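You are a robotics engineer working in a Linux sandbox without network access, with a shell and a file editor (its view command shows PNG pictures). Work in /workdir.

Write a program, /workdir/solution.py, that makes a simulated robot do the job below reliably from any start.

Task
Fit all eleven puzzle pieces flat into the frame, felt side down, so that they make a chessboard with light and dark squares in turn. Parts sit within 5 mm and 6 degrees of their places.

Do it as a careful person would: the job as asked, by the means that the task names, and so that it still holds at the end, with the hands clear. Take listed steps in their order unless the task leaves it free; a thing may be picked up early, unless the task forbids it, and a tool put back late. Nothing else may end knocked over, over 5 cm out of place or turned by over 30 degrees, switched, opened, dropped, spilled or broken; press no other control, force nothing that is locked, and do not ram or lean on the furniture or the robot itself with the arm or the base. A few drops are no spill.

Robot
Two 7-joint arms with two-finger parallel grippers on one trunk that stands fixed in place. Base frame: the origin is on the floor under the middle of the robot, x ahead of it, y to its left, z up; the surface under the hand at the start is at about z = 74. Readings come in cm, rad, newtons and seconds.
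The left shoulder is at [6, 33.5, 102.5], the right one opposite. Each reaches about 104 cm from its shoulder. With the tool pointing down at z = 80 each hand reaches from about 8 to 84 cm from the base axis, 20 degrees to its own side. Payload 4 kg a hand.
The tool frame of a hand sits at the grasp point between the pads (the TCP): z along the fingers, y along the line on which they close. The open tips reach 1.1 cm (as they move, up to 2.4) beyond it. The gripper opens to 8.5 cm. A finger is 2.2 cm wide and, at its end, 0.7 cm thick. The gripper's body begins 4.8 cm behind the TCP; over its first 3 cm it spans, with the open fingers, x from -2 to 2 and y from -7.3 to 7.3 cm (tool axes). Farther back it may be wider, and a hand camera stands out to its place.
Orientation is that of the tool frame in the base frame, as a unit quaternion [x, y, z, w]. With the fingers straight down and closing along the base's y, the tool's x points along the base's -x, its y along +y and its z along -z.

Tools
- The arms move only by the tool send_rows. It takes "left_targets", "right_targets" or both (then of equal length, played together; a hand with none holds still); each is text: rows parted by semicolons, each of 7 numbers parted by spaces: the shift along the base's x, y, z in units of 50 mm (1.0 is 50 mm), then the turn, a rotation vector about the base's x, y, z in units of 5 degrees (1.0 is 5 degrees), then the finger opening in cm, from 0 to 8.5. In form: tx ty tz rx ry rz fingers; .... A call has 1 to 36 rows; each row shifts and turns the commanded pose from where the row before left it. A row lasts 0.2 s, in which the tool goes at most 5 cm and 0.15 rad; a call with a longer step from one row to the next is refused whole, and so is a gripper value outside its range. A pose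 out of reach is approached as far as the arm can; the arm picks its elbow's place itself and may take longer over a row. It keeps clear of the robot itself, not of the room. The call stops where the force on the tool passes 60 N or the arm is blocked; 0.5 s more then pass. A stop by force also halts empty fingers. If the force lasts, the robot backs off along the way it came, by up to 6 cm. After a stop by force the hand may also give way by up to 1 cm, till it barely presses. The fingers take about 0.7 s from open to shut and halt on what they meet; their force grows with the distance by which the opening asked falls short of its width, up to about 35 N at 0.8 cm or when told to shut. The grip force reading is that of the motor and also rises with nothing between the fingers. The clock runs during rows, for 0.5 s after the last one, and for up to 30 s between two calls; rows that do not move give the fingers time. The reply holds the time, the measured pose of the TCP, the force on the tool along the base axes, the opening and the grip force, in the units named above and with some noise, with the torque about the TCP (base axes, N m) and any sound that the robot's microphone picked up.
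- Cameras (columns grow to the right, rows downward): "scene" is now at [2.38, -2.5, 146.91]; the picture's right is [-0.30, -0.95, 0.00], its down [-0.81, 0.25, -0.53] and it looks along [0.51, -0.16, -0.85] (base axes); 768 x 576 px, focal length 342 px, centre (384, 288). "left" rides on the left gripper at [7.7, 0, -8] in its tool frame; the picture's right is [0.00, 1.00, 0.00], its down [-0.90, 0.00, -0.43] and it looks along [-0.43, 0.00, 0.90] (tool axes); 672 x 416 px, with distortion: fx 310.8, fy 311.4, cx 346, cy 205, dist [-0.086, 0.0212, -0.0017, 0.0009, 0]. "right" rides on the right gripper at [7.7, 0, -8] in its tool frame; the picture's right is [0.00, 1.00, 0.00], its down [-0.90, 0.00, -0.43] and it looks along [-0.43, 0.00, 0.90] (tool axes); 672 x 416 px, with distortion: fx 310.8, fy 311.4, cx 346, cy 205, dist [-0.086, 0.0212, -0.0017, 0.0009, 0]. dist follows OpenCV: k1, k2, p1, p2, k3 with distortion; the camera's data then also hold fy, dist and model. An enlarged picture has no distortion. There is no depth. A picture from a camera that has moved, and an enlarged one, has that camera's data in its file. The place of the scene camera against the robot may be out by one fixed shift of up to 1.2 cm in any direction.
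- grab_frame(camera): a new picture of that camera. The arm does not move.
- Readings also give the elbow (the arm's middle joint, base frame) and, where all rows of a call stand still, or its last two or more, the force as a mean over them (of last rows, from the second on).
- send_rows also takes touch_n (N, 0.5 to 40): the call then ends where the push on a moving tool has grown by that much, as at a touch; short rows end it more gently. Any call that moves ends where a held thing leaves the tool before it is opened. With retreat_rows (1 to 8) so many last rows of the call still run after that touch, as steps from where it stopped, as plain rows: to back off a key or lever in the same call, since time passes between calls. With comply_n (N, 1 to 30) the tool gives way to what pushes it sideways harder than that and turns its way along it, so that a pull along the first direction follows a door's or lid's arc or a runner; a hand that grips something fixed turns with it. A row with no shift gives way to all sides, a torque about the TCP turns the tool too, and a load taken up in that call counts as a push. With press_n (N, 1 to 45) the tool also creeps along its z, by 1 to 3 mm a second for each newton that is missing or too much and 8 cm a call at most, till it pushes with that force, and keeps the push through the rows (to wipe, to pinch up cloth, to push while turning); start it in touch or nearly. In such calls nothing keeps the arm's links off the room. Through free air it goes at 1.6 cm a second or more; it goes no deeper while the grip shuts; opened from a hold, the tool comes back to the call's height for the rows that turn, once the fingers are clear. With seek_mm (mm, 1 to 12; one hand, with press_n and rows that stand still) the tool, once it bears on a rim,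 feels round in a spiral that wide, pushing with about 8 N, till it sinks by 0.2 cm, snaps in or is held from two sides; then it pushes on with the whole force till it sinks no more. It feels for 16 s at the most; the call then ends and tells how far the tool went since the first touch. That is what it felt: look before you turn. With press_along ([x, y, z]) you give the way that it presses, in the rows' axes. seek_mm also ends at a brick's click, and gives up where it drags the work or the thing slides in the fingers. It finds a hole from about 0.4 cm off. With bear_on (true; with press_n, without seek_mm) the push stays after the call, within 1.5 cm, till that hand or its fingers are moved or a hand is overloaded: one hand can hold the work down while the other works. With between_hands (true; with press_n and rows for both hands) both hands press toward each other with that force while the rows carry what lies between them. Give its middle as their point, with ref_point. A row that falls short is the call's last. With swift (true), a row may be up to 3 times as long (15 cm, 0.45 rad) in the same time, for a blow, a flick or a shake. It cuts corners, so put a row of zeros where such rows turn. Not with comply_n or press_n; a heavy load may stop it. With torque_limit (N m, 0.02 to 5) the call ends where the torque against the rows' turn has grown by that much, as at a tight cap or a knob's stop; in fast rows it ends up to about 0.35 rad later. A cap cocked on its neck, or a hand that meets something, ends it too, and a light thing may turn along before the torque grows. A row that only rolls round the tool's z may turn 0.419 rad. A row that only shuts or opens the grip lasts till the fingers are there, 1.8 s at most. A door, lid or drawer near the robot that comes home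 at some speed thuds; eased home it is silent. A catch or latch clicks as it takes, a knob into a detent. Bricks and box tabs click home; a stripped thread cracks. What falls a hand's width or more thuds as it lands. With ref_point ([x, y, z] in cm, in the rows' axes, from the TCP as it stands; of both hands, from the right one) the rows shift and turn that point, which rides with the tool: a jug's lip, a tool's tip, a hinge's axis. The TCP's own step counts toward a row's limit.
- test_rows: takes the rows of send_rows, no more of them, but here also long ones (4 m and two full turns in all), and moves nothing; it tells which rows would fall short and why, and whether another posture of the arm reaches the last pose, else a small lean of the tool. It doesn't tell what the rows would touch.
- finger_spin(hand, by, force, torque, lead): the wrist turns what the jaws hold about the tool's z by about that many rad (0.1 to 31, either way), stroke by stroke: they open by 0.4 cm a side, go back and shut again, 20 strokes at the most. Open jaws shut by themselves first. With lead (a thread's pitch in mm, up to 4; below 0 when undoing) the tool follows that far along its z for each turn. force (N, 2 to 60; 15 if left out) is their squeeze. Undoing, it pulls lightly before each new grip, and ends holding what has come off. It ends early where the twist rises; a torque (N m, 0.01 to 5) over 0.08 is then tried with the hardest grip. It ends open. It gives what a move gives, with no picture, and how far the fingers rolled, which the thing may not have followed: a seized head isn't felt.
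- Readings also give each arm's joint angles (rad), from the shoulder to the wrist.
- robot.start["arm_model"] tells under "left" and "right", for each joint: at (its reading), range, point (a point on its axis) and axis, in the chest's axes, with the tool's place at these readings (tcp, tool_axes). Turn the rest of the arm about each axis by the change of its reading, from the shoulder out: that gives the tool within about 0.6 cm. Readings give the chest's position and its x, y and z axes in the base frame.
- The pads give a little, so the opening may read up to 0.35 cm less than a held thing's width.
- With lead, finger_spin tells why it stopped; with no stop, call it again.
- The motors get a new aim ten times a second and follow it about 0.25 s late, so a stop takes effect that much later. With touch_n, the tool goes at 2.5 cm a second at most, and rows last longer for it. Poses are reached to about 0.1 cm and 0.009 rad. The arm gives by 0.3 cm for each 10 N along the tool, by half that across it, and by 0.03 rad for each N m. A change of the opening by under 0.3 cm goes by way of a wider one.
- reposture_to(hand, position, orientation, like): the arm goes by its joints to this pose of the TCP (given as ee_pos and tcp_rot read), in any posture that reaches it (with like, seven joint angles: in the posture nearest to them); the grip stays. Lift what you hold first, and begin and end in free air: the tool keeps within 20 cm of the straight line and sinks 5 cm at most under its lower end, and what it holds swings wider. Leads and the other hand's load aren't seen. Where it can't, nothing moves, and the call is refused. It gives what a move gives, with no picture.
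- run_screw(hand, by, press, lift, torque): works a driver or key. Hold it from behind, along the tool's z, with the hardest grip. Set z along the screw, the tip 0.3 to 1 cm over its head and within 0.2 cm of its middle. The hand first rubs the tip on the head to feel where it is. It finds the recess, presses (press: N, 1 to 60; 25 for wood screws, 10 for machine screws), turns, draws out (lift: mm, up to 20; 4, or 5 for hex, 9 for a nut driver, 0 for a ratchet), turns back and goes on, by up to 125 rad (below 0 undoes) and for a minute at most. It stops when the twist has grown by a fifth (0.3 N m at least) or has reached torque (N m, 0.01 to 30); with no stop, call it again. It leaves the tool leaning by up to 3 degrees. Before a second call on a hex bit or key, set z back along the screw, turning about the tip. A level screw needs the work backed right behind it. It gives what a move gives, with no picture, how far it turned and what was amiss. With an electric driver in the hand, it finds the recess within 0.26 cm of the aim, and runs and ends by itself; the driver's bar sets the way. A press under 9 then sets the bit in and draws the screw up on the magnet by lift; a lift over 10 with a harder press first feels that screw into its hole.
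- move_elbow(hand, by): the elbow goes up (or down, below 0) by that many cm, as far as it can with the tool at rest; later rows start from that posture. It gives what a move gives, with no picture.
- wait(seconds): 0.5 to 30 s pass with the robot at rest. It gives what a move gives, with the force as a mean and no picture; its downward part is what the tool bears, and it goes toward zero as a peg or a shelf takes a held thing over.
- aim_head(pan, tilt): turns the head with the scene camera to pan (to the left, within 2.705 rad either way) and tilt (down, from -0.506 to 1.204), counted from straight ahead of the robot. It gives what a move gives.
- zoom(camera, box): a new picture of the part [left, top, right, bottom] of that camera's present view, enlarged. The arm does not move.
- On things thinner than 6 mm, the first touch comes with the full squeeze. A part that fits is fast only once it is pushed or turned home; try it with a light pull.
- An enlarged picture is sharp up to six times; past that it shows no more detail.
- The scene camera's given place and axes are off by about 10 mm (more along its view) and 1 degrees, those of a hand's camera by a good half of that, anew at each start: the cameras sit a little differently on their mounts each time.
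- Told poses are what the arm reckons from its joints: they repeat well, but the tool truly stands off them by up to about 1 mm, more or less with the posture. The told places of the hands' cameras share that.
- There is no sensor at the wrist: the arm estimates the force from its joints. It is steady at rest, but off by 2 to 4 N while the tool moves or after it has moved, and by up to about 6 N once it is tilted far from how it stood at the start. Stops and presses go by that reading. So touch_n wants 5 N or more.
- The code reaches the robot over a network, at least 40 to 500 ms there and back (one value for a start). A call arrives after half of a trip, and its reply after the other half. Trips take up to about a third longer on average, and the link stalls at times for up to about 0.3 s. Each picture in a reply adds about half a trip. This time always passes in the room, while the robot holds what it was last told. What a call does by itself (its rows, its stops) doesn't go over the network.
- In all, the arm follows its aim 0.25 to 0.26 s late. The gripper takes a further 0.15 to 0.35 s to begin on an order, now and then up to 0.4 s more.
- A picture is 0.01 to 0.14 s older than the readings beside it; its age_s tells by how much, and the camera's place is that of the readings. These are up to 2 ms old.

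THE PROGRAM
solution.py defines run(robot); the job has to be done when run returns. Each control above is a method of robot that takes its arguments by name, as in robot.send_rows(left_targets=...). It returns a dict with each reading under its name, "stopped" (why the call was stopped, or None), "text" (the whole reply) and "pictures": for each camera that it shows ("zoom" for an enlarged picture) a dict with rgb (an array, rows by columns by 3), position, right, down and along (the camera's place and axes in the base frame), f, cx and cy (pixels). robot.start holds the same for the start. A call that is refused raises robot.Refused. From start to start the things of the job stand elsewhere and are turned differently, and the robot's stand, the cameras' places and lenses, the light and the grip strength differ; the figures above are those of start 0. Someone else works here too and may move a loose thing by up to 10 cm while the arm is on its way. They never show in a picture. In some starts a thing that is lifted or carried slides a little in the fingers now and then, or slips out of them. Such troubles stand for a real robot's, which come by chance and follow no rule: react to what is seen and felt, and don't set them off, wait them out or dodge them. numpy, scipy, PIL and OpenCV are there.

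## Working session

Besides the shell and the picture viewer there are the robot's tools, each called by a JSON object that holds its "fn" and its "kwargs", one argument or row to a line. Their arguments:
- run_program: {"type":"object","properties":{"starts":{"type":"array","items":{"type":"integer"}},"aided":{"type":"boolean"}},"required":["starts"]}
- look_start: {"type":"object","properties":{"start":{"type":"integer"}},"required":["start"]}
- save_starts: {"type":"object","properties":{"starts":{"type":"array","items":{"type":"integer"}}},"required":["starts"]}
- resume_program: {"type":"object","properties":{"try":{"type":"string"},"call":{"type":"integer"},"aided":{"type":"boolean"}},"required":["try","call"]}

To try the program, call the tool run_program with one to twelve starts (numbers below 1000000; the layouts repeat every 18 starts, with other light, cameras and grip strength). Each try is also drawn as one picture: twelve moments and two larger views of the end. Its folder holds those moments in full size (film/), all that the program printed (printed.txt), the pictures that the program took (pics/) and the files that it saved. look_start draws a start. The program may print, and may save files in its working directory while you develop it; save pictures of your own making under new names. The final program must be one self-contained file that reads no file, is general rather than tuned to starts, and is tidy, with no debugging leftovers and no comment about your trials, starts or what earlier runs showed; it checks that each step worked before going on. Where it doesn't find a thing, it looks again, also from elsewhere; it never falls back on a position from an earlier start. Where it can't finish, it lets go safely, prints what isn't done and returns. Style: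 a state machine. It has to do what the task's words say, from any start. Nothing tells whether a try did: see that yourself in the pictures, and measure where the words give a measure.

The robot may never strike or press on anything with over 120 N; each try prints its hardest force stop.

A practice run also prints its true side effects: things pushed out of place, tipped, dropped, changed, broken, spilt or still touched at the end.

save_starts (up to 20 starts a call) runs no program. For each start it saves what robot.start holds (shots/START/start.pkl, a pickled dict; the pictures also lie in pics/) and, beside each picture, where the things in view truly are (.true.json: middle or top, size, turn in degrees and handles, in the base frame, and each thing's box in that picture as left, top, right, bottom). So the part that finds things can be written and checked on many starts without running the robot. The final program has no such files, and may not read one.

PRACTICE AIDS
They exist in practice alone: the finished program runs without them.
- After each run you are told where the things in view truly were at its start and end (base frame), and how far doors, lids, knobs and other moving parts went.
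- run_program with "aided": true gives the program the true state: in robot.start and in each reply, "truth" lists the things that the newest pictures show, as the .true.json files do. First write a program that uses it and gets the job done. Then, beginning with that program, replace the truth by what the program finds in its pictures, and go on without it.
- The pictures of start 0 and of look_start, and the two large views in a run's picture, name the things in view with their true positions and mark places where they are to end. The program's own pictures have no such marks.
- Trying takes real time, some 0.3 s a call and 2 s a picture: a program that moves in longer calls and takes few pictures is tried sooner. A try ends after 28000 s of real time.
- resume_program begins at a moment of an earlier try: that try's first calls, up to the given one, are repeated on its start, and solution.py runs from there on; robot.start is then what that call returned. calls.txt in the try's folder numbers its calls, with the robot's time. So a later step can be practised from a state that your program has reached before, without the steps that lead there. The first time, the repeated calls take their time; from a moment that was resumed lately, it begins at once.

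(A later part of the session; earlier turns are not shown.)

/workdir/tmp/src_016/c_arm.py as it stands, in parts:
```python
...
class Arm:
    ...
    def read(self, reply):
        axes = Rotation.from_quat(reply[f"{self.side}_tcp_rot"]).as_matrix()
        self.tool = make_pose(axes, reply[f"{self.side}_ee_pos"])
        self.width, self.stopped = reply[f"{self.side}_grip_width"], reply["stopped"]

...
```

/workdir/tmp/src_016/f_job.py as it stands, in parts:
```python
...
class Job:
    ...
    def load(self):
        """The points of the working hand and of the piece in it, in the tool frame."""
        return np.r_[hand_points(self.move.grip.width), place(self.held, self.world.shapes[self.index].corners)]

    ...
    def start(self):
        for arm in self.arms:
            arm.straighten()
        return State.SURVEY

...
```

{"fn": "save_starts", "kwargs": {
  "starts": [1000,1001,1002,1003,1004,1005,1006,1007,1008,1009,1010,1011,1012,1013,1014,1015,1016,1017,1018,1019]
}}

```text
shots/1000: start.pkl, pics/000_scene.true.json, pics/000_right.true.json, pics/000_left.true.json
shots/1001: start.pkl, pics/000_scene.true.json, pics/000_right.true.json, pics/000_left.true.json
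shots/1002: start.pkl, pics/000_scene.true.json, pics/000_right.true.json, pics/000_left.true.json
shots/1003: start.pkl, pics/000_scene.true.json, pics/000_right.true.json, pics/000_left.true.json
shots/1004: start.pkl, pics/000_scene.true.json, pics/000_right.true.json, pics/000_left.true.json
shots/1005: start.pkl, pics/000_scene.true.json, pics/000_right.true.json, pics/000_left.true.json
shots/1006: start.pkl, pics/000_scene.true.json, pics/000_right.true.json, pics/000_left.true.json
shots/1007: start.pkl, pics/000_scene.true.json, pics/000_right.true.json, pics/000_left.true.json
shots/1008: start.pkl, pics/000_scene.true.json, pics/000_right.true.json, pics/000_left.true.json
shots/1009: start.pkl, pics/000_scene.true.json, pics/000_right.true.json, pics/000_left.true.json
shots/1010: start.pkl, pics/000_scene.true.json, pics/000_right.true.json, pics/000_left.true.json
shots/1011: start.pkl, pics/000_scene.true.json, pics/000_right.true.json, pics/000_left.true.json
shots/1012: start.pkl, pics/000_scene.true.json, pics/000_right.true.json, pics/000_left.true.json
shots/1013: start.pkl, pics/000_scene.true.json, pics/000_right.true.json, pics/000_left.true.json
shots/1014: start.pkl, pics/000_scene.true.json, pics/000_right.true.json, pics/000_left.true.json
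shots/1015: start.pkl, pics/000_scene.true.json, pics/000_right.true.json, pics/000_left.true.json
shots/1016: start.pkl, pics/000_scene.true.json, pics/000_right.true.json, pics/000_left.true.json
shots/1017: start.pkl, pics/000_scene.true.json, pics/000_right.true.json, pics/000_left.true.json
shots/1018: start.pkl, pics/000_scene.true.json, pics/000_right.true.json, pics/000_left.true.json
shots/1019: start.pkl, pics/000_scene.true.json, pics/000_right.true.json, pics/000_left.true.json
```

{"fn": "save_starts", "kwargs": {
  "starts": [1020,1021,1022,1023,1024,1025,1026,1027,1028,1029,1030,1031,1032,1033,1034,1035,1036,1037,1038,1039]
}}

```text
shots/1020: start.pkl, pics/000_scene.true.json, pics/000_right.true.json, pics/000_left.true.json
shots/1021: start.pkl, pics/000_scene.true.json, pics/000_right.true.json, pics/000_left.true.json
shots/1022: start.pkl, pics/000_scene.true.json, pics/000_right.true.json, pics/000_left.true.json
shots/1023: start.pkl, pics/000_scene.true.json, pics/000_right.true.json, pics/000_left.true.json
shots/1024: start.pkl, pics/000_scene.true.json, pics/000_right.true.json, pics/000_left.true.json
shots/1025: start.pkl, pics/000_scene.true.json, pics/000_right.true.json, pics/000_left.true.json
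shots/1026: start.pkl, pics/000_scene.true.json, pics/000_right.true.json, pics/000_left.true.json
shots/1027: start.pkl, pics/000_scene.true.json, pics/000_right.true.json, pics/000_left.true.json
shots/1028: start.pkl, pics/000_scene.true.json, pics/000_right.true.json, pics/000_left.true.json
shots/1029: start.pkl, pics/000_scene.true.json, pics/000_right.true.json, pics/000_left.true.json
shots/1030: start.pkl, pics/000_scene.true.json, pics/000_right.true.json, pics/000_left.true.json
shots/1031: start.pkl, pics/000_scene.true.json, pics/000_right.true.json, pics/000_left.true.json
shots/1032: start.pkl, pics/000_scene.true.json, pics/000_right.true.json, pics/000_left.true.json
shots/1033: start.pkl, pics/000_scene.true.json, pics/000_right.true.json, pics/000_left.true.json
shots/1034: start.pkl, pics/000_scene.true.json, pics/000_right.true.json, pics/000_left.true.json
shots/1035: start.pkl, pics/000_scene.true.json, pics/000_right.true.json, pics/000_left.true.json
shots/1036: start.pkl, pics/000_scene.true.json, pics/000_right.true.json, pics/000_left.true.json
shots/1037: start.pkl, pics/000_scene.true.json, pics/000_right.true.json, pics/000_left.true.json
shots/1038: start.pkl, pics/000_scene.true.json, pics/000_right.true.json, pics/000_left.true.json
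shots/1039: start.pkl, pics/000_scene.true.json, pics/000_right.true.json, pics/000_left.true.json
```

{"fn": "save_starts", "kwargs": {
  "starts": [1040,1041,1042,1043,1044,1045,1046,1047,1048,1049,1050,1051,1052,1053,1054,1055,1056,1057,1058,1059]
}}

```text
shots/1040: start.pkl, pics/000_scene.true.json, pics/000_right.true.json, pics/000_left.true.json
shots/1041: start.pkl, pics/000_scene.true.json, pics/000_right.true.json, pics/000_left.true.json
shots/1042: start.pkl, pics/000_scene.true.json, pics/000_right.true.json, pics/000_left.true.json
shots/1043: start.pkl, pics/000_scene.true.json, pics/000_right.true.json, pics/000_left.true.json
shots/1044: start.pkl, pics/000_scene.true.json, pics/000_right.true.json, pics/000_left.true.json
shots/1045: start.pkl, pics/000_scene.true.json, pics/000_right.true.json, pics/000_left.true.json
shots/1046: start.pkl, pics/000_scene.true.json, pics/000_right.true.json, pics/000_left.true.json
shots/1047: start.pkl, pics/000_scene.true.json, pics/000_right.true.json, pics/000_left.true.json
shots/1048: start.pkl, pics/000_scene.true.json, pics/000_right.true.json, pics/000_left.true.json
shots/1049: start.pkl, pics/000_scene.true.json, pics/000_right.true.json, pics/000_left.true.json
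shots/1050: start.pkl, pics/000_scene.true.json, pics/000_right.true.json, pics/000_left.true.json
shots/1051: start.pkl, pics/000_scene.true.json, pics/000_right.true.json, pics/000_left.true.json
shots/1052: start.pkl, pics/000_scene.true.json, pics/000_right.true.json, pics/000_left.true.json
shots/1053: start.pkl, pics/000_scene.true.json, pics/000_right.true.json, pics/000_left.true.json
shots/1054: start.pkl, pics/000_scene.true.json, pics/000_right.true.json, pics/000_left.true.json
shots/1055: start.pkl, pics/000_scene.true.json, pics/000_right.true.json, pics/000_left.true.json
shots/1056: start.pkl, pics/000_scene.true.json, pics/000_right.true.json, pics/000_left.true.json
shots/1057: start.pkl, pics/000_scene.true.json, pics/000_right.true.json, pics/000_left.true.json
shots/1058: start.pkl, pics/000_scene.true.json, pics/000_right.true.json, pics/000_left.true.json
shots/1059: start.pkl, pics/000_scene.true.json, pics/000_right.true.json, pics/000_left.true.json
```

{"fn": "save_starts", "kwargs": {
  "starts": [1060,1061,1062,1063,1064,1065,1066,1067,1068,1069,1070,1071,1072,1073,1074,1075,1076,1077,1078,1079]
}}

```text
shots/1060: start.pkl, pics/000_scene.true.json, pics/000_right.true.json, pics/000_left.true.json
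shots/1061: start.pkl, pics/000_scene.true.json, pics/000_right.true.json, pics/000_left.true.json
shots/1062: start.pkl, pics/000_scene.true.json, pics/000_right.true.json, pics/000_left.true.json
shots/1063: start.pkl, pics/000_scene.true.json, pics/000_right.true.json, pics/000_left.true.json
shots/1064: start.pkl, pics/000_scene.true.json, pics/000_right.true.json, pics/000_left.true.json
shots/1065: start.pkl, pics/000_scene.true.json, pics/000_right.true.json, pics/000_left.true.json
shots/1066: start.pkl, pics/000_scene.true.json, pics/000_right.true.json, pics/000_left.true.json
shots/1067: start.pkl, pics/000_scene.true.json, pics/000_right.true.json, pics/000_left.true.json
shots/1068: start.pkl, pics/000_scene.true.json, pics/000_right.true.json, pics/000_left.true.json
shots/1069: start.pkl, pics/000_scene.true.json, pics/000_right.true.json, pics/000_left.true.json
shots/1070: start.pkl, pics/000_scene.true.json, pics/000_right.true.json, pics/000_left.true.json
shots/1071: start.pkl, pics/000_scene.true.json, pics/000_right.true.json, pics/000_left.true.json
shots/1072: start.pkl, pics/000_scene.true.json, pics/000_right.true.json, pics/000_left.true.json
shots/1073: start.pkl, pics/000_scene.true.json, pics/000_right.true.json, pics/000_left.true.json
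shots/1074: start.pkl, pics/000_scene.true.json, pics/000_right.true.json, pics/000_left.true.json
shots/1075: start.pkl, pics/000_scene.true.json, pics/000_right.true.json, pics/000_left.true.json
shots/1076: start.pkl, pics/000_scene.true.json, pics/000_right.true.json, pics/000_left.true.json
shots/1077: start.pkl, pics/000_scene.true.json, pics/000_right.true.json, pics/000_left.true.json
shots/1078: start.pkl, pics/000_scene.true.json, pics/000_right.true.json, pics/000_left.true.json
shots/1079: start.pkl, pics/000_scene.true.json, pics/000_right.true.json, pics/000_left.true.json
```

{"fn": "save_starts", "kwargs": {
  "starts": [1080,1081,1082,1083,1084,1085,1086,1087,1088,1089,1090,1091,1092,1093,1094,1095,1096,1097,1098,1099]
}}

```text
shots/1080: start.pkl, pics/000_scene.true.json, pics/000_right.true.json, pics/000_left.true.json
shots/1081: start.pkl, pics/000_scene.true.json, pics/000_right.true.json, pics/000_left.true.json
shots/1082: start.pkl, pics/000_scene.true.json, pics/000_right.true.json, pics/000_left.true.json
shots/1083: start.pkl, pics/000_scene.true.json, pics/000_right.true.json, pics/000_left.true.json
shots/1084: start.pkl, pics/000_scene.true.json, pics/000_right.true.json, pics/000_left.true.json
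shots/1085: start.pkl, pics/000_scene.true.json, pics/000_right.true.json, pics/000_left.true.json
shots/1086: start.pkl, pics/000_scene.true.json, pics/000_right.true.json, pics/000_left.true.json
shots/1087: start.pkl, pics/000_scene.true.json, pics/000_right.true.json, pics/000_left.true.json
shots/1088: start.pkl, pics/000_scene.true.json, pics/000_right.true.json, pics/000_left.true.json
shots/1089: start.pkl, pics/000_scene.true.json, pics/000_right.true.json, pics/000_left.true.json
shots/1090: start.pkl, pics/000_scene.true.json, pics/000_right.true.json, pics/000_left.true.json
shots/1091: start.pkl, pics/000_scene.true.json, pics/000_right.true.json, pics/000_left.true.json
shots/1092: start.pkl, pics/000_scene.true.json, pics/000_right.true.json, pics/000_left.true.json
shots/1093: start.pkl, pics/000_scene.true.json, pics/000_right.true.json, pics/000_left.true.json
shots/1094: start.pkl, pics/000_scene.true.json, pics/000_right.true.json, pics/000_left.true.json
shots/1095: start.pkl, pics/000_scene.true.json, pics/000_right.true.json, pics/000_left.true.json
shots/1096: start.pkl, pics/000_scene.true.json, pics/000_right.true.json, pics/000_left.true.json
shots/1097: start.pkl, pics/000_scene.true.json, pics/000_right.true.json, pics/000_left.true.json
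shots/1098: start.pkl, pics/000_scene.true.json, pics/000_right.true.json, pics/000_left.true.json
shots/1099: start.pkl, pics/000_scene.true.json, pics/000_right.true.json, pics/000_left.true.json
```

{"fn": "save_starts", "kwargs": {
  "starts": [1100,1101,1102,1103,1104,1105,1106,1107,1108,1109,1110,1111,1112,1113,1114,1115,1116,1117,1118,1119]
}}

```text
shots/1100: start.pkl, pics/000_scene.true.json, pics/000_right.true.json, pics/000_left.true.json
shots/1101: start.pkl, pics/000_scene.true.json, pics/000_right.true.json, pics/000_left.true.json
shots/1102: start.pkl, pics/000_scene.true.json, pics/000_right.true.json, pics/000_left.true.json
shots/1103: start.pkl, pics/000_scene.true.json, pics/000_right.true.json, pics/000_left.true.json
shots/1104: start.pkl, pics/000_scene.true.json, pics/000_right.true.json, pics/000_left.true.json
shots/1105: start.pkl, pics/000_scene.true.json, pics/000_right.true.json, pics/000_left.true.json
shots/1106: start.pkl, pics/000_scene.true.json, pics/000_right.true.json, pics/000_left.true.json
shots/1107: start.pkl, pics/000_scene.true.json, pics/000_right.true.json, pics/000_left.true.json
shots/1108: start.pkl, pics/000_scene.true.json, pics/000_right.true.json, pics/000_left.true.json
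shots/1109: start.pkl, pics/000_scene.true.json, pics/000_right.true.json, pics/000_left.true.json
shots/1110: start.pkl, pics/000_scene.true.json, pics/000_right.true.json, pics/000_left.true.json
shots/1111: start.pkl, pics/000_scene.true.json, pics/000_right.true.json, pics/000_left.true.json
shots/1112: start.pkl, pics/000_scene.true.json, pics/000_right.true.json, pics/000_left.true.json
shots/1113: start.pkl, pics/000_scene.true.json, pics/000_right.true.json, pics/000_left.true.json
shots/1114: start.pkl, pics/000_scene.true.json, pics/000_right.true.json, pics/000_left.true.json
shots/1115: start.pkl, pics/000_scene.true.json, pics/000_right.true.json, pics/000_left.true.json
shots/1116: start.pkl, pics/000_scene.true.json, pics/000_right.true.json, pics/000_left.true.json
shots/1117: start.pkl, pics/000_scene.true.json, pics/000_right.true.json, pics/000_left.true.json
shots/1118: start.pkl, pics/000_scene.true.json, pics/000_right.true.json, pics/000_left.true.json
shots/1119: start.pkl, pics/000_scene.true.json, pics/000_right.true.json, pics/000_left.true.json
```

```bash
cd /workdir && cat > dev/t_light.py <<'E'
exec(open('dev/lib.py').read())
import os
def stats(s):
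    out={}
    for cam,p in s['pictures'].items():
        rgb=np.asarray(p['rgb'],np.float32)
        r,g,b=cv2.split(cv2.GaussianBlur(rgb,(0,0),0.8)+4)
        t=np.log([r/g,g/b,g]); m=(t[0]<-0.08)&(t[1]>0.04)
        m=cv2.erode(m.astype(np.uint8),np.ones((5,5),np.uint8))>0
        if m.sum()<2000: out[cam]=[np.nan]*5+[m.sum()]; continue
        hp=rgb[...,1]-cv2.GaussianBlur(rgb[...,1],(0,0),1.5)
        gg=cv2.cvtColor(rgb,cv2.COLOR_RGB2GRAY)
        e1=np.hypot(*np.gradient(cv2.GaussianBlur(gg,(0,0),.5))); e2=np.hypot(*np.gradient(cv2.GaussianBlur(gg,(0,0),2)))
        k=e2>np.percentile(e2,99)
        out[cam]=[*np.median(t[:2,m],axis=1),np.exp(np.median(t[2][m])),1.48*np.median(abs(hp[m]))/np.exp(np.median(t[2][m]))*100,np.percentile(e1[k],90)/np.percentile(e2[k],90),m.sum()]
    return out
A={st:stats(pickle.load(open(f'shots/{st}/start.pkl','rb'))) for st in range(1000,1120)}
B={}
for d in sorted(glob.glob('runs/0[01]*_start*')):
    st=int(d.split('start')[1])
    if os.path.exists(d+'/dev_log.pkl') and st not in B and d[5:8] in('007','009','010','016','018'):
        B[st]=stats(pickle.load(open(d+'/dev_log.pkl','rb'))[0][2])
for cam in ('scene','left','right'):
    for j,name in enumerate(('R/G','G/B','bright','noise%','sharp')):
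        a=sorted((v[cam][j],st) for st,v in A.items() if v[cam][j]==v[cam][j]); b=[v[cam][j] for v in B.values()]
        print(cam,name,'run: %.2f..%.2f'%(np.nanmin(b),np.nanmax(b)),'| low',' '.join('%d:%.2f'%(s,x) for x,s in a[:3]),'| high',' '.join('%d:%.2f'%(s,x) for x,s in a[-3:]))
    print(cam,'no table',[(st,st%18) for st,v in A.items() if v[cam][0]!=v[cam][0]][:12])
E
python dev/t_light.py
```

```text
scene R/G run: -0.30..-0.13 | low 1046:-0.35 1034:-0.31 1112:-0.30 | high 1111:-0.15 1014:-0.13 1019:-0.13
scene G/B run: 0.13..0.25 | low 1046:0.15 1034:0.17 1074:0.18 | high 1089:0.27 1019:0.28 1014:0.29
scene bright run: 83.96..124.22 | low 1042:81.05 1097:86.35 1025:86.57 | high 1033:121.82 1077:122.27 1014:129.62
scene noise% run: 0.74..2.32 | low 1064:0.77 1088:0.79 1054:0.80 | high 1055:2.35 1003:2.45 1002:2.60
scene sharp run: 2.42..3.17 | low 1041:2.32 1016:2.37 1051:2.37 | high 1040:3.23 1117:3.23 1114:3.24
scene no table []
left R/G run: -0.28..-0.10 | low 1050:-0.29 1119:-0.29 1083:-0.29 | high 1021:-0.16 1025:-0.15 1047:-0.14
left G/B run: 0.18..0.31 | low 1119:0.16 1107:0.17 1050:0.17 | high 1025:0.26 1054:0.27 1047:0.31
left bright run: 87.65..129.35 | low 1002:77.56 1081:77.72 1047:80.45 | high 1026:121.84 1055:126.24 1083:129.07
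left noise% run: 0.64..2.32 | low 1028:0.60 1063:0.61 1101:0.63 | high 1082:2.40 1047:2.76 1002:2.90
left sharp run: 1.79..2.85 | low 1100:1.76 1006:1.79 1086:1.80 | high 1094:2.74 1106:2.74 1050:2.75
left no table []
right R/G run: -0.35..-0.17 | low 1006:-0.41 1088:-0.39 1090:-0.29 | high 1091:-0.16 1105:-0.15 1097:-0.14
right G/B run: 0.14..0.26 | low 1006:0.11 1088:0.14 1090:0.16 | high 1033:0.26 1117:0.26 1057:0.27
right bright run: 93.12..135.20 | low 1000:85.61 1074:85.96 1111:86.65 | high 1059:140.89 1052:142.00 1073:160.61
right noise% run: 0.63..1.98 | low 1051:0.57 1029:0.61 1031:0.61 | high 1060:2.11 1047:2.16 1084:2.23
right sharp run: 1.74..2.74 | low 1075:1.80 1007:1.86 1035:1.86 | high 1033:2.71 1116:2.75 1037:2.79
right no table []
```

{"fn": "run_program", "kwargs": {
  "starts": [1046,1014,1019,1002,1047,1006,1088,1073,1042,1081,1100,1097]
}}

```text
start 1046: the program ran to its end; ended at 574 s after 381 calls; force stops 0; side effects: none; picture: runs/025_start1046/film.png
truly, at the start (base frame, cm): puzzle frame middle [68.6, 0.2, 74.8], turned 166.0 degrees; puzzle piece middle [46.9, -28.1, 74.9], turned 173.0 degrees; puzzle piece middle [34.4, -47.8, 74.9], turned 17.0 degrees; puzzle piece middle [46.7, -18.1, 74.9], turned -36.0 degrees; puzzle piece middle [43.4, 0.4, 74.9], turned -88.0 degrees; puzzle piece middle [44.9, -55.9, 74.9], turned -111.0 degrees; puzzle piece middle [69.6, 20.7, 74.9], turned 115.0 degrees; puzzle piece middle [33.0, -2.6, 74.9], turned 10.0 degrees; puzzle piece middle [34.4, -32.2, 74.9], turned -46.0 degrees; puzzle piece middle [43.1, 20.0, 74.9], turned -70.0 degrees; puzzle piece middle [36.7, -13.3, 74.9], turned -41.0 degrees; puzzle piece middle [29.7, 21.2, 74.9], turned 91.0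 degrees; trackball ball middle [61.8, -48.9, 76.5], turned -153.0 degrees; small dish middle [61.8, -48.9, 75.1], turned -61.0 degrees
truly, at the end (base frame, cm): puzzle frame middle [68.6, 0.2, 74.8], turned 166.0 degrees; puzzle piece middle [75.5, 2.7, 75.7], turned 166.0 degrees; puzzle piece middle [72.7, 4.4, 75.7], turned 166.0 degrees; puzzle piece middle [68.0, 6.5, 75.7], turned 167.0 degrees; puzzle piece middle [63.7, 5.4, 75.7], turned 167.0 degrees; puzzle piece middle [65.1, 3.0, 75.7], turned 167.0 degrees; puzzle piece middle [68.8, 1.1, 75.7], turned 167.0 degrees; puzzle piece middle [73.3, -2.0, 75.7], turned 166.0 degrees; puzzle piece middle [63.0, -1.7, 75.7], turned 166.0 degrees; puzzle piece middle [72.4, -5.9, 75.7], turned 166.0 degrees; puzzle piece middle [68.4, -5.0, 75.7], turned 168.0 degrees; puzzle piece middle [63.3, -4.8, 75.7], turned 166.0 degrees; new gear middle [44.7, -66.0, 76.0], turned -90.0 degrees; trackball ball middle [61.8, -48.9, 76.5], turned -153.0 degrees; gear cover middle [34.7, -70.0, 75.3], turned -90.0 degrees; gear holder middle [44.7, -70.0, 75.0], turned -90.0 degrees
1 of 11 pieces lie in their places.
2 of 11 pieces lie in their places.
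3 of 11 pieces lie in their places.
4 of 11 pieces lie in their places.
5 of 11 pieces lie in their places.
6 of 11 pieces lie in their places.
7 of 11 pieces lie in their places.
8 of 11 pieces lie in their places.
9 of 11 pieces lie in their places.
10 of 11 pieces lie in their places.
11 of 11 pieces lie in their places.
All eleven pieces lie in the frame.

start 1014: the program ran to its end; ended at 647 s after 464 calls; force stops 0; side effects: none; picture: runs/025_start1014/film.png
truly, at the start (base frame, cm): puzzle frame middle [77.7, -5.5, 74.8], turned -101.0 degrees; puzzle piece middle [59.4, -11.1, 74.9], turned -149.0 degrees; puzzle piece middle [56.3, -22.4, 74.9], turned -33.0 degrees; puzzle piece middle [63.4, -41.2, 74.9], turned 9.0 degrees; puzzle piece middle [79.3, 22.0, 74.9], turned 106.0 degrees; puzzle piece middle [71.9, -26.0, 74.9], turned 103.0 degrees; puzzle piece middle [51.1, 9.4, 74.9], turned 97.0 degrees; puzzle piece middle [57.5, 29.2, 74.9], turned -81.0 degrees; puzzle piece middle [54.3, -1.2, 74.9], turned 14.0 degrees; puzzle piece middle [67.3, 34.3, 74.9], turned -41.0 degrees; puzzle piece middle [55.1, 18.0, 74.9], turned 4.0 degrees; puzzle piece middle [64.2, 12.2, 74.9], turned -60.0 degrees; trackball ball middle [76.0, -41.1, 76.5], turned -157.0 degrees; small dish middle [76.0, -41.1, 75.1], turned -65.0 degrees
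truly, at the end (base frame, cm): puzzle frame middle [77.9, -5.6, 74.8], turned -101.0 degrees; puzzle piece middle [71.2, -8.4, 75.7], turned -11.0 degrees; puzzle piece middle [73.9, -9.9, 75.7], turned -11.0 degrees; puzzle piece middle [78.8, -11.9, 75.7], turned -11.0 degrees; puzzle piece middle [83.1, -10.6, 75.7], turned -11.0 degrees; puzzle piece middle [81.5, -8.4, 75.7], turned -10.0 degrees; puzzle piece middle [77.7, -6.5, 75.7], turned -11.0 degrees; puzzle piece middle [73.1, -3.7, 75.7], turned -10.0 degrees; puzzle piece middle [83.4, -3.6, 75.7], turned -11.0 degrees; puzzle piece middle [73.9, 0.3, 75.7], turned -11.0 degrees; puzzle piece middle [77.9, -0.4, 75.7], turned -11.0 degrees; puzzle piece middle [83.0, -0.3, 75.7], turned -11.0 degrees; gear cover middle [54.7, -60.0, 75.3], turned -90.0 degrees; new gear middle [64.7, -56.0, 76.0], turned -90.0 degrees; output gear middle [64.7, -64.0, 76.9], turned -90.0 degrees; gear holder middle [64.7, -60.0, 75.0], turned -90.0 degrees
1 of 11 pieces lie in their places.
2 of 11 pieces lie in their places.
3 of 11 pieces lie in their places.
4 of 11 pieces lie in their places.
5 of 11 pieces lie in their places.
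Piece LD/DL/L./D. slipped in the fingers or out of them.
6 of 11 pieces lie in their places.
7 of 11 pieces lie in their places.
8 of 11 pieces lie in their places.
Piece .D./DL./LDL slipped in the fingers or out of them.
9 of 11 pieces lie in their places.
10 of 11 pieces lie in their places.
11 of 11 pieces lie in their places.
All eleven pieces lie in the frame.

start 1019: the program ran to its end; ended at 561 s after 403 calls; force stops 0; side effects: none; picture: runs/025_start1019/film.png
truly, at the start (base frame, cm): puzzle frame middle [72.1, -15.2, 74.8], turned -85.0 degrees; puzzle piece middle [78.7, -34.4, 74.9], turned 136.0 degrees; puzzle piece middle [53.7, -52.2, 74.9], turned -159.0 degrees; puzzle piece middle [68.6, -33.1, 74.9], turned -146.0 degrees; puzzle piece middle [75.0, 15.5, 74.9], turned -155.0 degrees; puzzle piece middle [54.8, -27.1, 74.9], turned 90.0 degrees; puzzle piece middle [68.8, 5.3, 74.9], turned -51.0 degrees; puzzle piece middle [53.5, 15.9, 74.9], turned 178.0 degrees; puzzle piece middle [51.5, -36.2, 74.9], turned -22.0 degrees; puzzle piece middle [64.4, 22.4, 74.9], turned 118.0 degrees; puzzle piece middle [50.2, -10.4, 74.9], turned -93.0 degrees; puzzle piece middle [85.5, 1.4, 74.9], turned -8.0 degrees; trackball ball middle [70.7, -45.3, 76.5], turned 166.0 degrees; small dish middle [70.7, -45.3, 75.1], turned -102.0 degrees
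truly, at the end (base frame, cm): puzzle frame middle [72.1, -15.2, 74.8], turned -85.0 degrees; puzzle piece middle [66.4, -19.7, 75.7], turned 5.0 degrees; puzzle piece middle [69.6, -20.5, 75.7], turned 5.0 degrees; puzzle piece middle [74.7, -21.1, 75.7], turned 4.0 degrees; puzzle piece middle [78.5, -18.8, 75.7], turned 4.0 degrees; puzzle piece middle [76.4, -17.0, 75.7], turned 4.0 degrees; puzzle piece middle [72.3, -16.1, 75.7], turned 4.0 degrees; puzzle piece middle [67.0, -14.7, 75.7], turned 4.0 degrees; puzzle piece middle [77.0, -11.9, 75.7], turned 5.0 degrees; puzzle piece middle [66.8, -10.6, 75.7], turned 4.0 degrees; puzzle piece middle [70.9, -10.3, 75.7], turned 5.0 degrees; puzzle piece middle [75.7, -8.9, 75.7], turned 5.0 degrees; gear cover middle [54.7, -70.0, 75.3], turned -90.0 degrees; new gear middle [64.7, -66.0, 76.0], turned -90.0 degrees; trackball ball middle [70.7, -45.3, 76.5], turned 166.0 degrees
1 of 11 pieces lie in their places.
2 of 11 pieces lie in their places.
3 of 11 pieces lie in their places.
4 of 11 pieces lie in their places.
5 of 11 pieces lie in their places.
6 of 11 pieces lie in their places.
7 of 11 pieces lie in their places.
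8 of 11 pieces lie in their places.
9 of 11 pieces lie in their places.
10 of 11 pieces lie in their places.
11 of 11 pieces lie in their places.
All eleven pieces lie in the frame.

start 1002: the program ran to its end; ended at 574 s after 407 calls; force stops 0; side effects: none; picture: runs/025_start1002/film.png
truly, at the start (base frame, cm): puzzle frame middle [66.7, -7.2, 74.8], turned 131.0 degrees; puzzle piece middle [37.1, -33.0, 74.9], turned -26.0 degrees; puzzle piece middle [49.6, -36.8, 74.9], turned -59.0 degrees; puzzle piece middle [74.8, -26.9, 74.9], turned -18.0 degrees; puzzle piece middle [38.9, -5.1, 74.9], turned 14.0 degrees; puzzle piece middle [46.7, -14.7, 74.9], turned -62.0 degrees; puzzle piece middle [59.6, 14.3, 74.9], turned 120.0 degrees; puzzle piece middle [63.2, 27.9, 74.9], turned 9.0 degrees; puzzle piece middle [36.8, -50.5, 74.9], turned 21.0 degrees; puzzle piece middle [40.6, 29.5, 74.9], turned -18.0 degrees; puzzle piece middle [34.8, -17.3, 74.9], turned -175.0 degrees; puzzle piece middle [79.1, 13.0, 74.9], turned 101.0 degrees
truly, at the end (base frame, cm): puzzle frame middle [66.7, -7.1, 74.8], turned 131.0 degrees; puzzle piece middle [64.7, -14.2, 75.7], turned 41.0 degrees; puzzle piece middle [67.6, -13.0, 75.7], turned 40.0 degrees; puzzle piece middle [72.2, -10.4, 75.7], turned 41.0 degrees; puzzle piece middle [73.9, -6.3, 75.7], turned 41.0 degrees; puzzle piece middle [71.2, -6.1, 75.7], turned 40.0 degrees; puzzle piece middle [67.4, -7.9, 75.7], turned 40.0 degrees; puzzle piece middle [62.2, -9.6, 75.7], turned 41.0 degrees; puzzle piece middle [68.6, -1.5, 75.7], turned 41.0 degrees; puzzle piece middle [59.6, -6.6, 75.7], turned 41.0 degrees; puzzle piece middle [62.6, -3.9, 75.7],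 turned 41.0 degrees; puzzle piece middle [65.8, 0.1, 75.7], turned 40.0 degrees; new gear middle [49.7, -61.0, 76.0], turned -90.0 degrees; gear cover middle [39.7, -65.0, 75.3], turned -90.0 degrees; gear holder middle [49.7, -65.0, 75.0], turned -90.0 degrees; output gear middle [49.7, -69.0, 76.9], turned -90.0 degrees
1 of 11 pieces lie in their places.
2 of 11 pieces lie in their places.
3 of 11 pieces lie in their places.
4 of 11 pieces lie in their places.
5 of 11 pieces lie in their places.
6 of 11 pieces lie in their places.
7 of 11 pieces lie in their places.
8 of 11 pieces lie in their places.
9 of 11 pieces lie in their places.
10 of 11 pieces lie in their places.
11 of 11 pieces lie in their places.
All eleven pieces lie in the frame.

start 1047: the program ran to its end; ended at 541 s after 375 calls; force stops 0; side effects: none; picture: runs/025_start1047/film.png
truly, at the start (base frame, cm): puzzle frame middle [53.3, -11.2, 74.8], turned -94.0 degrees; puzzle piece middle [50.9, -25.6, 74.9], turned 82.0 degrees; puzzle piece middle [44.8, -47.4, 74.9], turned -89.0 degrees; puzzle piece middle [66.9, -28.8, 74.9], turned 106.0 degrees; puzzle piece middle [49.0, 24.0, 74.9], turned -14.0 degrees; puzzle piece middle [35.4, -27.3, 74.9], turned 2.0 degrees; puzzle piece middle [36.4, -16.8, 74.9], turned 30.0 degrees; puzzle piece middle [70.7, 29.5, 74.9], turned -74.0 degrees; puzzle piece middle [47.8, -34.5, 74.9], turned 160.0 degrees; puzzle piece middle [38.2, 28.4, 74.9], turned -108.0 degrees; puzzle piece middle [38.4, 4.4, 74.9], turned -88.0 degrees; puzzle piece middle [59.6, 7.2, 74.9], turned -30.0 degrees; trackball ball middle [60.0, -44.4, 76.5], turned 154.0 degrees; small dish middle [60.0, -44.4, 75.1], turned -114.0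 degrees; new gear middle [49.7, -61.0, 76.0], turned -90.0 degrees
truly, at the end (base frame, cm): puzzle frame middle [53.3, -11.3, 74.8], turned -94.0 degrees; puzzle piece middle [56.9, -17.6, 75.7], turned 86.0 degrees; puzzle piece middle [58.1, -14.7, 75.7], turned 86.0 degrees; puzzle piece middle [59.5, -9.7, 75.7], turned 86.0 degrees; puzzle piece middle [57.6, -5.5, 75.7], turned 86.0 degrees; puzzle piece middle [55.5, -7.4, 75.7], turned 86.0 degrees; puzzle piece middle [54.4, -11.4, 75.7], turned 86.0 degrees; puzzle piece middle [52.0, -16.2, 75.7], turned 87.0 degrees; puzzle piece middle [50.5, -6.0, 75.7], turned 86.0 degrees; puzzle piece middle [48.0, -16.0, 75.7], turned 86.0 degrees; puzzle piece middle [48.3, -11.9, 75.7], turned 86.0 degrees; puzzle piece middle [47.5, -6.8, 75.7], turned 86.0 degrees; new gear middle [49.7, -61.0, 76.0], turned -90.0 degrees; gear cover middle [39.7, -65.0, 75.3], turned -90.0 degrees; trackball ball middle [60.0, -44.4, 76.5], turned 154.0 degrees; gear holder middle [49.7, -65.0, 75.0], turned -90.0 degrees
1 of 11 pieces lie in their places.
2 of 11 pieces lie in their places.
3 of 11 pieces lie in their places.
4 of 11 pieces lie in their places.
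5 of 11 pieces lie in their places.
6 of 11 pieces lie in their places.
7 of 11 pieces lie in their places.
8 of 11 pieces lie in their places.
9 of 11 pieces lie in their places.
10 of 11 pieces lie in their places.
11 of 11 pieces lie in their places.
All eleven pieces lie in the frame.

start 1006: the program ran to its end; ended at 703 s after 455 calls; force stops 0; side effects: none; picture: runs/025_start1006/film.png
truly, at the start (base frame, cm): puzzle frame middle [59.5, -7.0, 74.8], turned 106.0 degrees; puzzle piece middle [78.4, -24.8, 74.9], turned 52.0 degrees; puzzle piece middle [53.4, -48.9, 74.9], turned -120.0 degrees; puzzle piece middle [39.0, -24.8, 74.9], turned -96.0 degrees; puzzle piece middle [41.8, 13.4, 74.9], turned -15.0 degrees; puzzle piece middle [49.6, -29.6, 74.9], turned -57.0 degrees; puzzle piece middle [52.0, 16.3, 74.9], turned -28.0 degrees; puzzle piece middle [61.4, 12.5, 74.9], turned 81.0 degrees; puzzle piece middle [37.4, -41.2, 74.9], turned 38.0 degrees; puzzle piece middle [70.7, 24.7, 74.9], turned -78.0 degrees; puzzle piece middle [36.3, -0.5, 74.9], turned -178.0 degrees; puzzle piece middle [37.8, -13.5, 74.9], turned 52.0 degrees; trackball ball middle [64.5, -42.6, 76.5], turned 155.0 degrees; small dish middle [64.5, -42.6, 75.1], turned -113.0 degrees; new gear middle [49.7, -61.0, 76.0], turned -90.0 degrees
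truly, at the end (base frame, cm): puzzle frame middle [59.5, -7.0, 74.8], turned 106.0 degrees; puzzle piece middle [54.8, -12.5, 75.7], turned 16.0 degrees; puzzle piece middle [57.9, -12.7, 75.7], turned 16.0 degrees; puzzle piece middle [63.1, -12.2, 75.7], turned 16.0 degrees; puzzle piece middle [66.5, -9.1, 75.7], turned 16.0 degrees; puzzle piece middle [63.9, -7.8, 75.7], turned 16.0 degrees; puzzle piece middle [59.9, -8.0, 75.7], turned 16.0 degrees; puzzle piece middle [54.5, -7.4, 75.7], turned 16.0 degrees; puzzle piece middle [63.5, -2.6, 75.7], turned 16.0 degrees; puzzle piece middle [53.3, -3.5, 75.7], turned 16.0 degrees; puzzle piece middle [57.3, -2.4, 75.7], turned 15.0 degrees; puzzle piece middle [61.8, 0.0, 75.7], turned 16.0 degrees; new gear middle [49.7, -61.0, 76.0], turned -90.0 degrees; gear cover middle [39.7, -65.0, 75.3], turned -90.0 degrees; gear holder middle [49.7, -65.0, 75.0], turned -90.0 degrees; output gear middle [49.7, -69.0, 76.9], turned -90.0 degrees
Piece L./DL/LD/D. slipped in the fingers or out of them.
1 of 11 pieces lie in their places.
Piece .DL/.LD/LD. slipped in the fingers or out of them.
2 of 11 pieces lie in their places.
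3 of 11 pieces lie in their places.
4 of 11 pieces lie in their places.
5 of 11 pieces lie in their places.
6 of 11 pieces lie in their places.
7 of 11 pieces lie in their places.
8 of 11 pieces lie in their places.
9 of 11 pieces lie in their places.
Piece LDL/DL./L.. slipped in the fingers or out of them.
10 of 11 pieces lie in their places.
11 of 11 pieces lie in their places.
All eleven pieces lie in the frame.

start 1088: the program ran to its end; ended at 640 s after 409 calls; force stops 0; side effects: none; picture: runs/025_start1088/film.png
truly, at the start (base frame, cm): puzzle frame middle [73.7, -7.0, 74.8], turned -90.0 degrees; puzzle piece middle [57.1, -10.9, 74.9], turned -35.0 degrees; puzzle piece middle [59.0, -28.8, 74.9], turned 179.0 degrees; puzzle piece middle [66.5, -49.5, 74.9], turned -100.0 degrees; puzzle piece middle [83.0, 34.4, 74.9], turned -140.0 degrees; puzzle piece middle [68.1, -28.1, 74.9], turned 35.0 degrees; puzzle piece middle [55.1, 2.6, 74.9], turned 101.0 degrees; puzzle piece middle [70.9, 17.6, 74.9], turned 32.0 degrees; puzzle piece middle [78.1, -29.1, 74.9], turned -109.0 degrees; puzzle piece middle [71.6, 8.1, 74.9], turned -88.0 degrees; puzzle piece middle [85.7, 14.8, 74.9], turned 143.0 degrees; puzzle piece middle [57.1, 13.7, 74.9], turned -91.0 degrees; trackball ball middle [76.6, -43.9, 76.5], turned -150.0 degrees
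truly, at the end (base frame, cm): puzzle frame middle [73.8, -7.0, 74.8], turned -90.0 degrees; puzzle piece middle [69.8, -0.9, 75.7], turned -90.0 degrees; puzzle piece middle [68.8, -4.1, 75.7], turned -90.0 degrees; puzzle piece middle [67.7, -9.1, 75.7], turned -90.0 degrees; puzzle piece middle [69.8, -13.0, 75.7], turned -90.0 degrees; puzzle piece middle [71.9, -11.0, 75.7], turned -90.0 degrees; puzzle piece middle [72.8, -7.1, 75.7], turned -91.0 degrees; puzzle piece middle [74.8, -2.0, 75.7], turned -90.0 degrees; puzzle piece middle [76.9, -12.0, 75.7], turned -90.0 degrees; puzzle piece middle [78.8, -1.9, 75.7], turned -90.0 degrees; puzzle piece middle [78.8, -6.0, 75.9], turned -90.0 degrees; puzzle piece middle [79.8, -11.0, 75.7], turned -90.0 degrees; gear cover middle [59.7, -65.0, 75.3], turned -90.0 degrees
1 of 11 pieces lie in their places.
2 of 11 pieces lie in their places.
3 of 11 pieces lie in their places.
4 of 11 pieces lie in their places.
5 of 11 pieces lie in their places.
6 of 11 pieces lie in their places.
7 of 11 pieces lie in their places.
8 of 11 pieces lie in their places.
9 of 11 pieces lie in their places.
10 of 11 pieces lie in their places.
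11 of 11 pieces lie in their places.
All eleven pieces lie in the frame.

start 1073: the program ran to its end; ended at 550 s after 404 calls; force stops 0; side effects: none; picture: runs/025_start1073/film.png
truly, at the start (base frame, cm): puzzle frame middle [72.1, -15.2, 74.8], turned -85.0 degrees; puzzle piece middle [78.7, -34.4, 74.9], turned 136.0 degrees; puzzle piece middle [53.7, -52.2, 74.9], turned -159.0 degrees; puzzle piece middle [68.6, -33.1, 74.9], turned -146.0 degrees; puzzle piece middle [75.0, 15.5, 74.9], turned -155.0 degrees; puzzle piece middle [54.8, -27.1, 74.9], turned 90.0 degrees; puzzle piece middle [68.8, 5.3, 74.9], turned -51.0 degrees; puzzle piece middle [53.5, 15.9, 74.9], turned 178.0 degrees; puzzle piece middle [51.5, -36.2, 74.9], turned -22.0 degrees; puzzle piece middle [64.4, 22.4, 74.9], turned 118.0 degrees; puzzle piece middle [50.2, -10.4, 74.9], turned -93.0 degrees; puzzle piece middle [85.5, 1.4, 74.9], turned -8.0 degrees; trackball ball middle [70.7, -45.3, 76.5], turned 166.0 degrees; small dish middle [70.7, -45.3, 75.1], turned -102.0 degrees
truly, at the end (base frame, cm): puzzle frame middle [72.1, -15.2, 74.8], turned -85.0 degrees; puzzle piece middle [66.4, -19.7, 75.7], turned 4.0 degrees; puzzle piece middle [69.5, -20.5, 75.7], turned 4.0 degrees; puzzle piece middle [74.6, -21.1, 75.7], turned 5.0 degrees; puzzle piece middle [78.5, -18.8, 75.7], turned 5.0 degrees; puzzle piece middle [76.3, -17.0, 75.7], turned 4.0 degrees; puzzle piece middle [72.3, -16.2, 75.7], turned 4.0 degrees; puzzle piece middle [67.0, -14.7, 75.7], turned 4.0 degrees; puzzle piece middle [77.0, -11.8, 75.7], turned 5.0 degrees; puzzle piece middle [66.7, -10.6, 75.7], turned 4.0 degrees; puzzle piece middle [70.9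, -10.4, 75.7], turned 5.0 degrees; puzzle piece middle [75.7, -8.9, 75.7], turned 5.0 degrees; gear cover middle [54.7, -70.0, 75.3], turned -90.0 degrees; new gear middle [64.7, -66.0, 76.0], turned -90.0 degrees; trackball ball middle [70.7, -45.3, 76.5], turned 166.0 degrees
1 of 11 pieces lie in their places.
2 of 11 pieces lie in their places.
3 of 11 pieces lie in their places.
4 of 11 pieces lie in their places.
5 of 11 pieces lie in their places.
6 of 11 pieces lie in their places.
7 of 11 pieces lie in their places.
8 of 11 pieces lie in their places.
9 of 11 pieces lie in their places.
10 of 11 pieces lie in their places.
11 of 11 pieces lie in their places.
All eleven pieces lie in the frame.

start 1042: the program ran to its end; ended at 614 s after 401 calls; force stops 0; side effects: none; picture: runs/025_start1042/film.png
truly, at the start (base frame, cm): puzzle frame middle [59.5, -7.0, 74.8], turned 106.0 degrees; puzzle piece middle [78.4, -24.7, 74.9], turned 52.0 degrees; puzzle piece middle [53.4, -48.9, 74.9], turned -120.0 degrees; puzzle piece middle [39.0, -24.8, 74.9], turned -96.0 degrees; puzzle piece middle [41.8, 13.4, 74.9], turned -14.0 degrees; puzzle piece middle [49.7, -29.6, 74.9], turned -57.0 degrees; puzzle piece middle [52.0, 16.3, 74.9], turned -28.0 degrees; puzzle piece middle [61.4, 12.5, 74.9], turned 81.0 degrees; puzzle piece middle [37.5, -41.1, 74.9], turned 38.0 degrees; puzzle piece middle [70.6, 24.8, 74.9], turned -78.0 degrees; puzzle piece middle [36.3, -0.5, 74.9], turned -178.0 degrees; puzzle piece middle [37.8, -13.5, 74.9], turned 52.0 degrees
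truly, at the end (base frame, cm): puzzle frame middle [59.6, -6.9, 74.8], turned 106.0 degrees; puzzle piece middle [54.8, -12.4, 75.7], turned 16.0 degrees; puzzle piece middle [58.0, -12.7, 75.7], turned 15.0 degrees; puzzle piece middle [63.2, -12.2, 75.7], turned 16.0 degrees; puzzle piece middle [66.4, -9.0, 75.7], turned 16.0 degrees; puzzle piece middle [64.0, -7.6, 75.7], turned 16.0 degrees; puzzle piece middle [59.9, -8.0, 75.7], turned 16.0 degrees; puzzle piece middle [54.5, -7.3, 75.7], turned 15.0 degrees; puzzle piece middle [63.6, -2.6, 75.7], turned 16.0 degrees; puzzle piece middle [53.4, -3.4, 75.7], turned 16.0 degrees; puzzle piece middle [57.3, -2.4, 75.7], turned 16.0 degrees; puzzle piece middle [61.8, 0.0, 75.7], turned 16.0 degrees; new gear middle [49.7, -61.0, 76.0], turned -90.0 degrees; gear cover middle [39.7, -65.0, 75.3], turned -90.0 degrees; gear holder middle [49.7, -65.0, 75.0], turned -90.0 degrees; output gear middle [49.7, -69.0, 76.9], turned -90.0 degrees
1 of 11 pieces lie in their places.
2 of 11 pieces lie in their places.
3 of 11 pieces lie in their places.
4 of 11 pieces lie in their places.
5 of 11 pieces lie in their places.
6 of 11 pieces lie in their places.
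7 of 11 pieces lie in their places.
Piece LD/DL/L./D. slipped in the fingers or out of them.
8 of 11 pieces lie in their places.
9 of 11 pieces lie in their places.
10 of 11 pieces lie in their places.
11 of 11 pieces lie in their places.
All eleven pieces lie in the frame.

start 1081: the program ran to its end; ended at 498 s after 360 calls; force stops 0; side effects: none; picture: runs/025_start1081/film.png
truly, at the start (base frame, cm): puzzle frame middle [42.0, -15.4, 74.8], turned -97.0 degrees; puzzle piece middle [31.8, -36.2, 74.9], turned -116.0 degrees; puzzle piece middle [44.6, -41.6, 74.9], turned 159.0 degrees; puzzle piece middle [66.7, -20.7, 74.9], turned -151.0 degrees; puzzle piece middle [43.9, 12.9, 74.9], turned -103.0 degrees; puzzle piece middle [51.4, -32.7, 74.9], turned 70.0 degrees; puzzle piece middle [52.9, 24.9, 74.9], turned -139.0 degrees; puzzle piece middle [32.1, 22.7, 74.9], turned -120.0 degrees; puzzle piece middle [32.2, -52.4, 74.9], turned 147.0 degrees; puzzle piece middle [55.1, 11.6, 74.9], turned 175.0 degrees; puzzle piece middle [62.4, -6.3, 74.9], turned 53.0 degrees; puzzle piece middle [33.0, 6.1, 74.9], turned -89.0 degrees; trackball ball middle [55.8, -44.7, 76.5], turned 141.0 degrees; small dish middle [55.8, -44.7, 75.1], turned -127.0 degrees; new gear middle [44.7, -66.0, 76.0], turned -90.0 degrees; drive wheel middle [54.7, -71.0, 74.7], turned -90.0 degrees
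truly, at the end (base frame, cm): puzzle frame middle [42.1, -15.4, 74.8], turned -97.0 degrees; puzzle piece middle [48.6, -12.2, 75.7], turned 173.0 degrees; puzzle piece middle [45.6, -10.8, 75.7], turned 173.0 degrees; puzzle piece middle [40.8, -9.1, 75.7], turned 173.0 degrees; puzzle piece middle [36.6, -10.6, 75.7], turned 173.0 degrees; puzzle piece middle [38.3, -12.8, 75.7], turned 172.0 degrees; puzzle piece middle [42.2, -14.4, 75.7], turned 173.0 degrees; puzzle piece middle [46.9, -17.1, 75.7], turned 172.0 degrees; puzzle piece middle [36.7, -17.6, 75.7], turned 173.0 degrees; puzzle piece middle [46.4, -21.0, 75.7], turned 171.0 degrees; puzzle piece middle [42.3, -20.5, 75.7], turned 172.0 degrees; puzzle piece middle [37.3, -20.9, 75.7], turned 172.0 degrees; trackball ball middle [55.8, -44.7, 76.5], turned 141.0 degrees; new gear middle [44.7, -66.0, 76.0], turned -90.0 degrees; small dish middle [55.8, -44.7, 75.1], turned -127.0 degrees; gear cover middle [34.7, -70.0, 75.3], turned -90.0 degrees
1 of 11 pieces lie in their places.
2 of 11 pieces lie in their places.
3 of 11 pieces lie in their places.
4 of 11 pieces lie in their places.
5 of 11 pieces lie in their places.
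6 of 11 pieces lie in their places.
7 of 11 pieces lie in their places.
8 of 11 pieces lie in their places.
9 of 11 pieces lie in their places.
10 of 11 pieces lie in their places.
11 of 11 pieces lie in their places.
All eleven pieces lie in the frame.

start 1100: the program ran to its end; ended at 590 s after 389 calls; force stops 0; side effects: none; picture: runs/025_start1100/film.png
truly, at the start (base frame, cm): puzzle frame middle [68.6, 0.2, 74.8], turned 166.0 degrees; puzzle piece middle [46.9, -28.1, 74.9], turned 173.0 degrees; puzzle piece middle [34.4, -47.8, 74.9], turned 17.0 degrees; puzzle piece middle [46.7, -18.1, 74.9], turned -36.0 degrees; puzzle piece middle [43.4, 0.4, 74.9], turned -88.0 degrees; puzzle piece middle [44.9, -55.9, 74.9], turned -111.0 degrees; puzzle piece middle [69.6, 20.7, 74.9], turned 115.0 degrees; puzzle piece middle [33.0, -2.6, 74.9], turned 10.0 degrees; puzzle piece middle [34.4, -32.2, 74.9], turned -46.0 degrees; puzzle piece middle [43.1, 20.0, 74.9], turned -70.0 degrees; puzzle piece middle [36.7, -13.3, 74.9], turned -41.0 degrees; puzzle piece middle [29.7, 21.2, 74.9], turned 91.0 degrees; trackball ball middle [61.8, -48.9, 76.5], turned -153.0 degrees; small dish middle [61.8, -48.9, 75.1], turned -61.0 degrees
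truly, at the end (base frame, cm): puzzle frame middle [68.6, 0.1, 74.8], turned 166.0 degrees; puzzle piece middle [75.4, 2.5, 75.7], turned 166.0 degrees; puzzle piece middle [72.7, 4.3, 75.7], turned 166.0 degrees; puzzle piece middle [68.1, 6.5, 75.7], turned 167.0 degrees; puzzle piece middle [63.7, 5.5, 75.7], turned 167.0 degrees; puzzle piece middle [65.2, 3.1, 75.7], turned 166.0 degrees; puzzle piece middle [68.8, 1.0, 75.7], turned 166.0 degrees; puzzle piece middle [73.2, -2.1, 75.7], turned 166.0 degrees; puzzle piece middle [62.9, -1.7, 75.7], turned 166.0 degrees; puzzle piece middle [72.3, -6.0, 75.7], turned 166.0 degrees; puzzle piece middle [68.3, -5.0, 75.7], turned 167.0 degrees; puzzle piece middle [63.2, -4.8, 75.7], turned 166.0 degrees; new gear middle [44.7, -66.0, 76.0], turned -90.0 degrees; trackball ball middle [61.8, -48.9, 76.5], turned -153.0 degrees; gear cover middle [34.7, -70.0, 75.3], turned -90.0 degrees; gear holder middle [44.7, -70.0, 75.0], turned -90.0 degrees
1 of 11 pieces lie in their places.
2 of 11 pieces lie in their places.
3 of 11 pieces lie in their places.
4 of 11 pieces lie in their places.
5 of 11 pieces lie in their places.
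6 of 11 pieces lie in their places.
7 of 11 pieces lie in their places.
8 of 11 pieces lie in their places.
9 of 11 pieces lie in their places.
10 of 11 pieces lie in their places.
11 of 11 pieces lie in their places.
All eleven pieces lie in the frame.

start 1097: the program ran to its end; ended at 574 s after 357 calls; force stops 0; side effects: none; picture: runs/025_start1097/film.png
truly, at the start (base frame, cm): puzzle frame middle [54.1, -17.3, 74.8], turned 2.0 degrees; puzzle piece middle [77.1, -15.9, 74.9], turned -38.0 degrees; puzzle piece middle [71.2, -29.1, 74.9], turned 162.0 degrees; puzzle piece middle [56.0, -34.2, 74.9], turned 177.0 degrees; puzzle piece middle [59.0, 11.5, 74.9], turned -126.0 degrees; puzzle piece middle [48.0, -43.3, 74.9], turned -31.0 degrees; puzzle piece middle [78.0, 21.9, 74.9], turned -154.0 degrees; puzzle piece middle [48.6, 25.3, 74.9], turned 166.0 degrees; puzzle piece middle [48.7, -59.0, 74.9], turned -111.0 degrees; puzzle piece middle [80.4, 10.7, 74.9], turned 114.0 degrees; puzzle piece middle [44.4, 15.1, 74.9], turned 63.0 degrees; puzzle piece middle [49.4, 0.4, 74.9], turned -146.0 degrees; trackball ball middle [61.2, -43.7, 76.5], turned -152.0 degrees; small dish middle [61.2, -43.7, 75.1], turned -60.0 degrees
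truly, at the end (base frame, cm): puzzle frame middle [54.2, -17.3, 74.8], turned 2.0 degrees; puzzle piece middle [60.2, -13.1, 75.7], turned -178.0 degrees; puzzle piece middle [57.2, -12.2, 75.7], turned -178.0 degrees; puzzle piece middle [52.0, -11.4, 75.7], turned -179.0 degrees; puzzle piece middle [48.1, -13.5, 75.7], turned -179.0 degrees; puzzle piece middle [50.2, -15.5, 75.7], turned -178.0 degrees; puzzle piece middle [54.2, -16.3, 75.7], turned -178.0 degrees; puzzle piece middle [59.2, -18.2, 75.7], turned -178.0 degrees; puzzle piece middle [49.3, -20.6, 75.7], turned -178.0 degrees; puzzle piece middle [59.4, -22.2, 75.7], turned -178.0 degrees; puzzle piece middle [55.3, -22.4, 75.7], turned -178.0 degrees; puzzle piece middle [50.4, -23.5, 75.7], turned -178.0 degrees; trackball ball middle [61.2, -43.7, 76.5], turned -152.0 degrees; gear cover middle [49.7, -70.0, 75.3], turned -90.0 degrees; small dish middle [61.2, -43.7, 75.1], turned -60.0 degrees; new gear middle [59.7, -66.0, 76.0], turned -90.0 degrees
1 of 11 pieces lie in their places.
2 of 11 pieces lie in their places.
3 of 11 pieces lie in their places.
4 of 11 pieces lie in their places.
5 of 11 pieces lie in their places.
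6 of 11 pieces lie in their places.
7 of 11 pieces lie in their places.
8 of 11 pieces lie in their places.
9 of 11 pieces lie in their places.
10 of 11 pieces lie in their places.
11 of 11 pieces lie in their places.
All eleven pieces lie in the frame.
```

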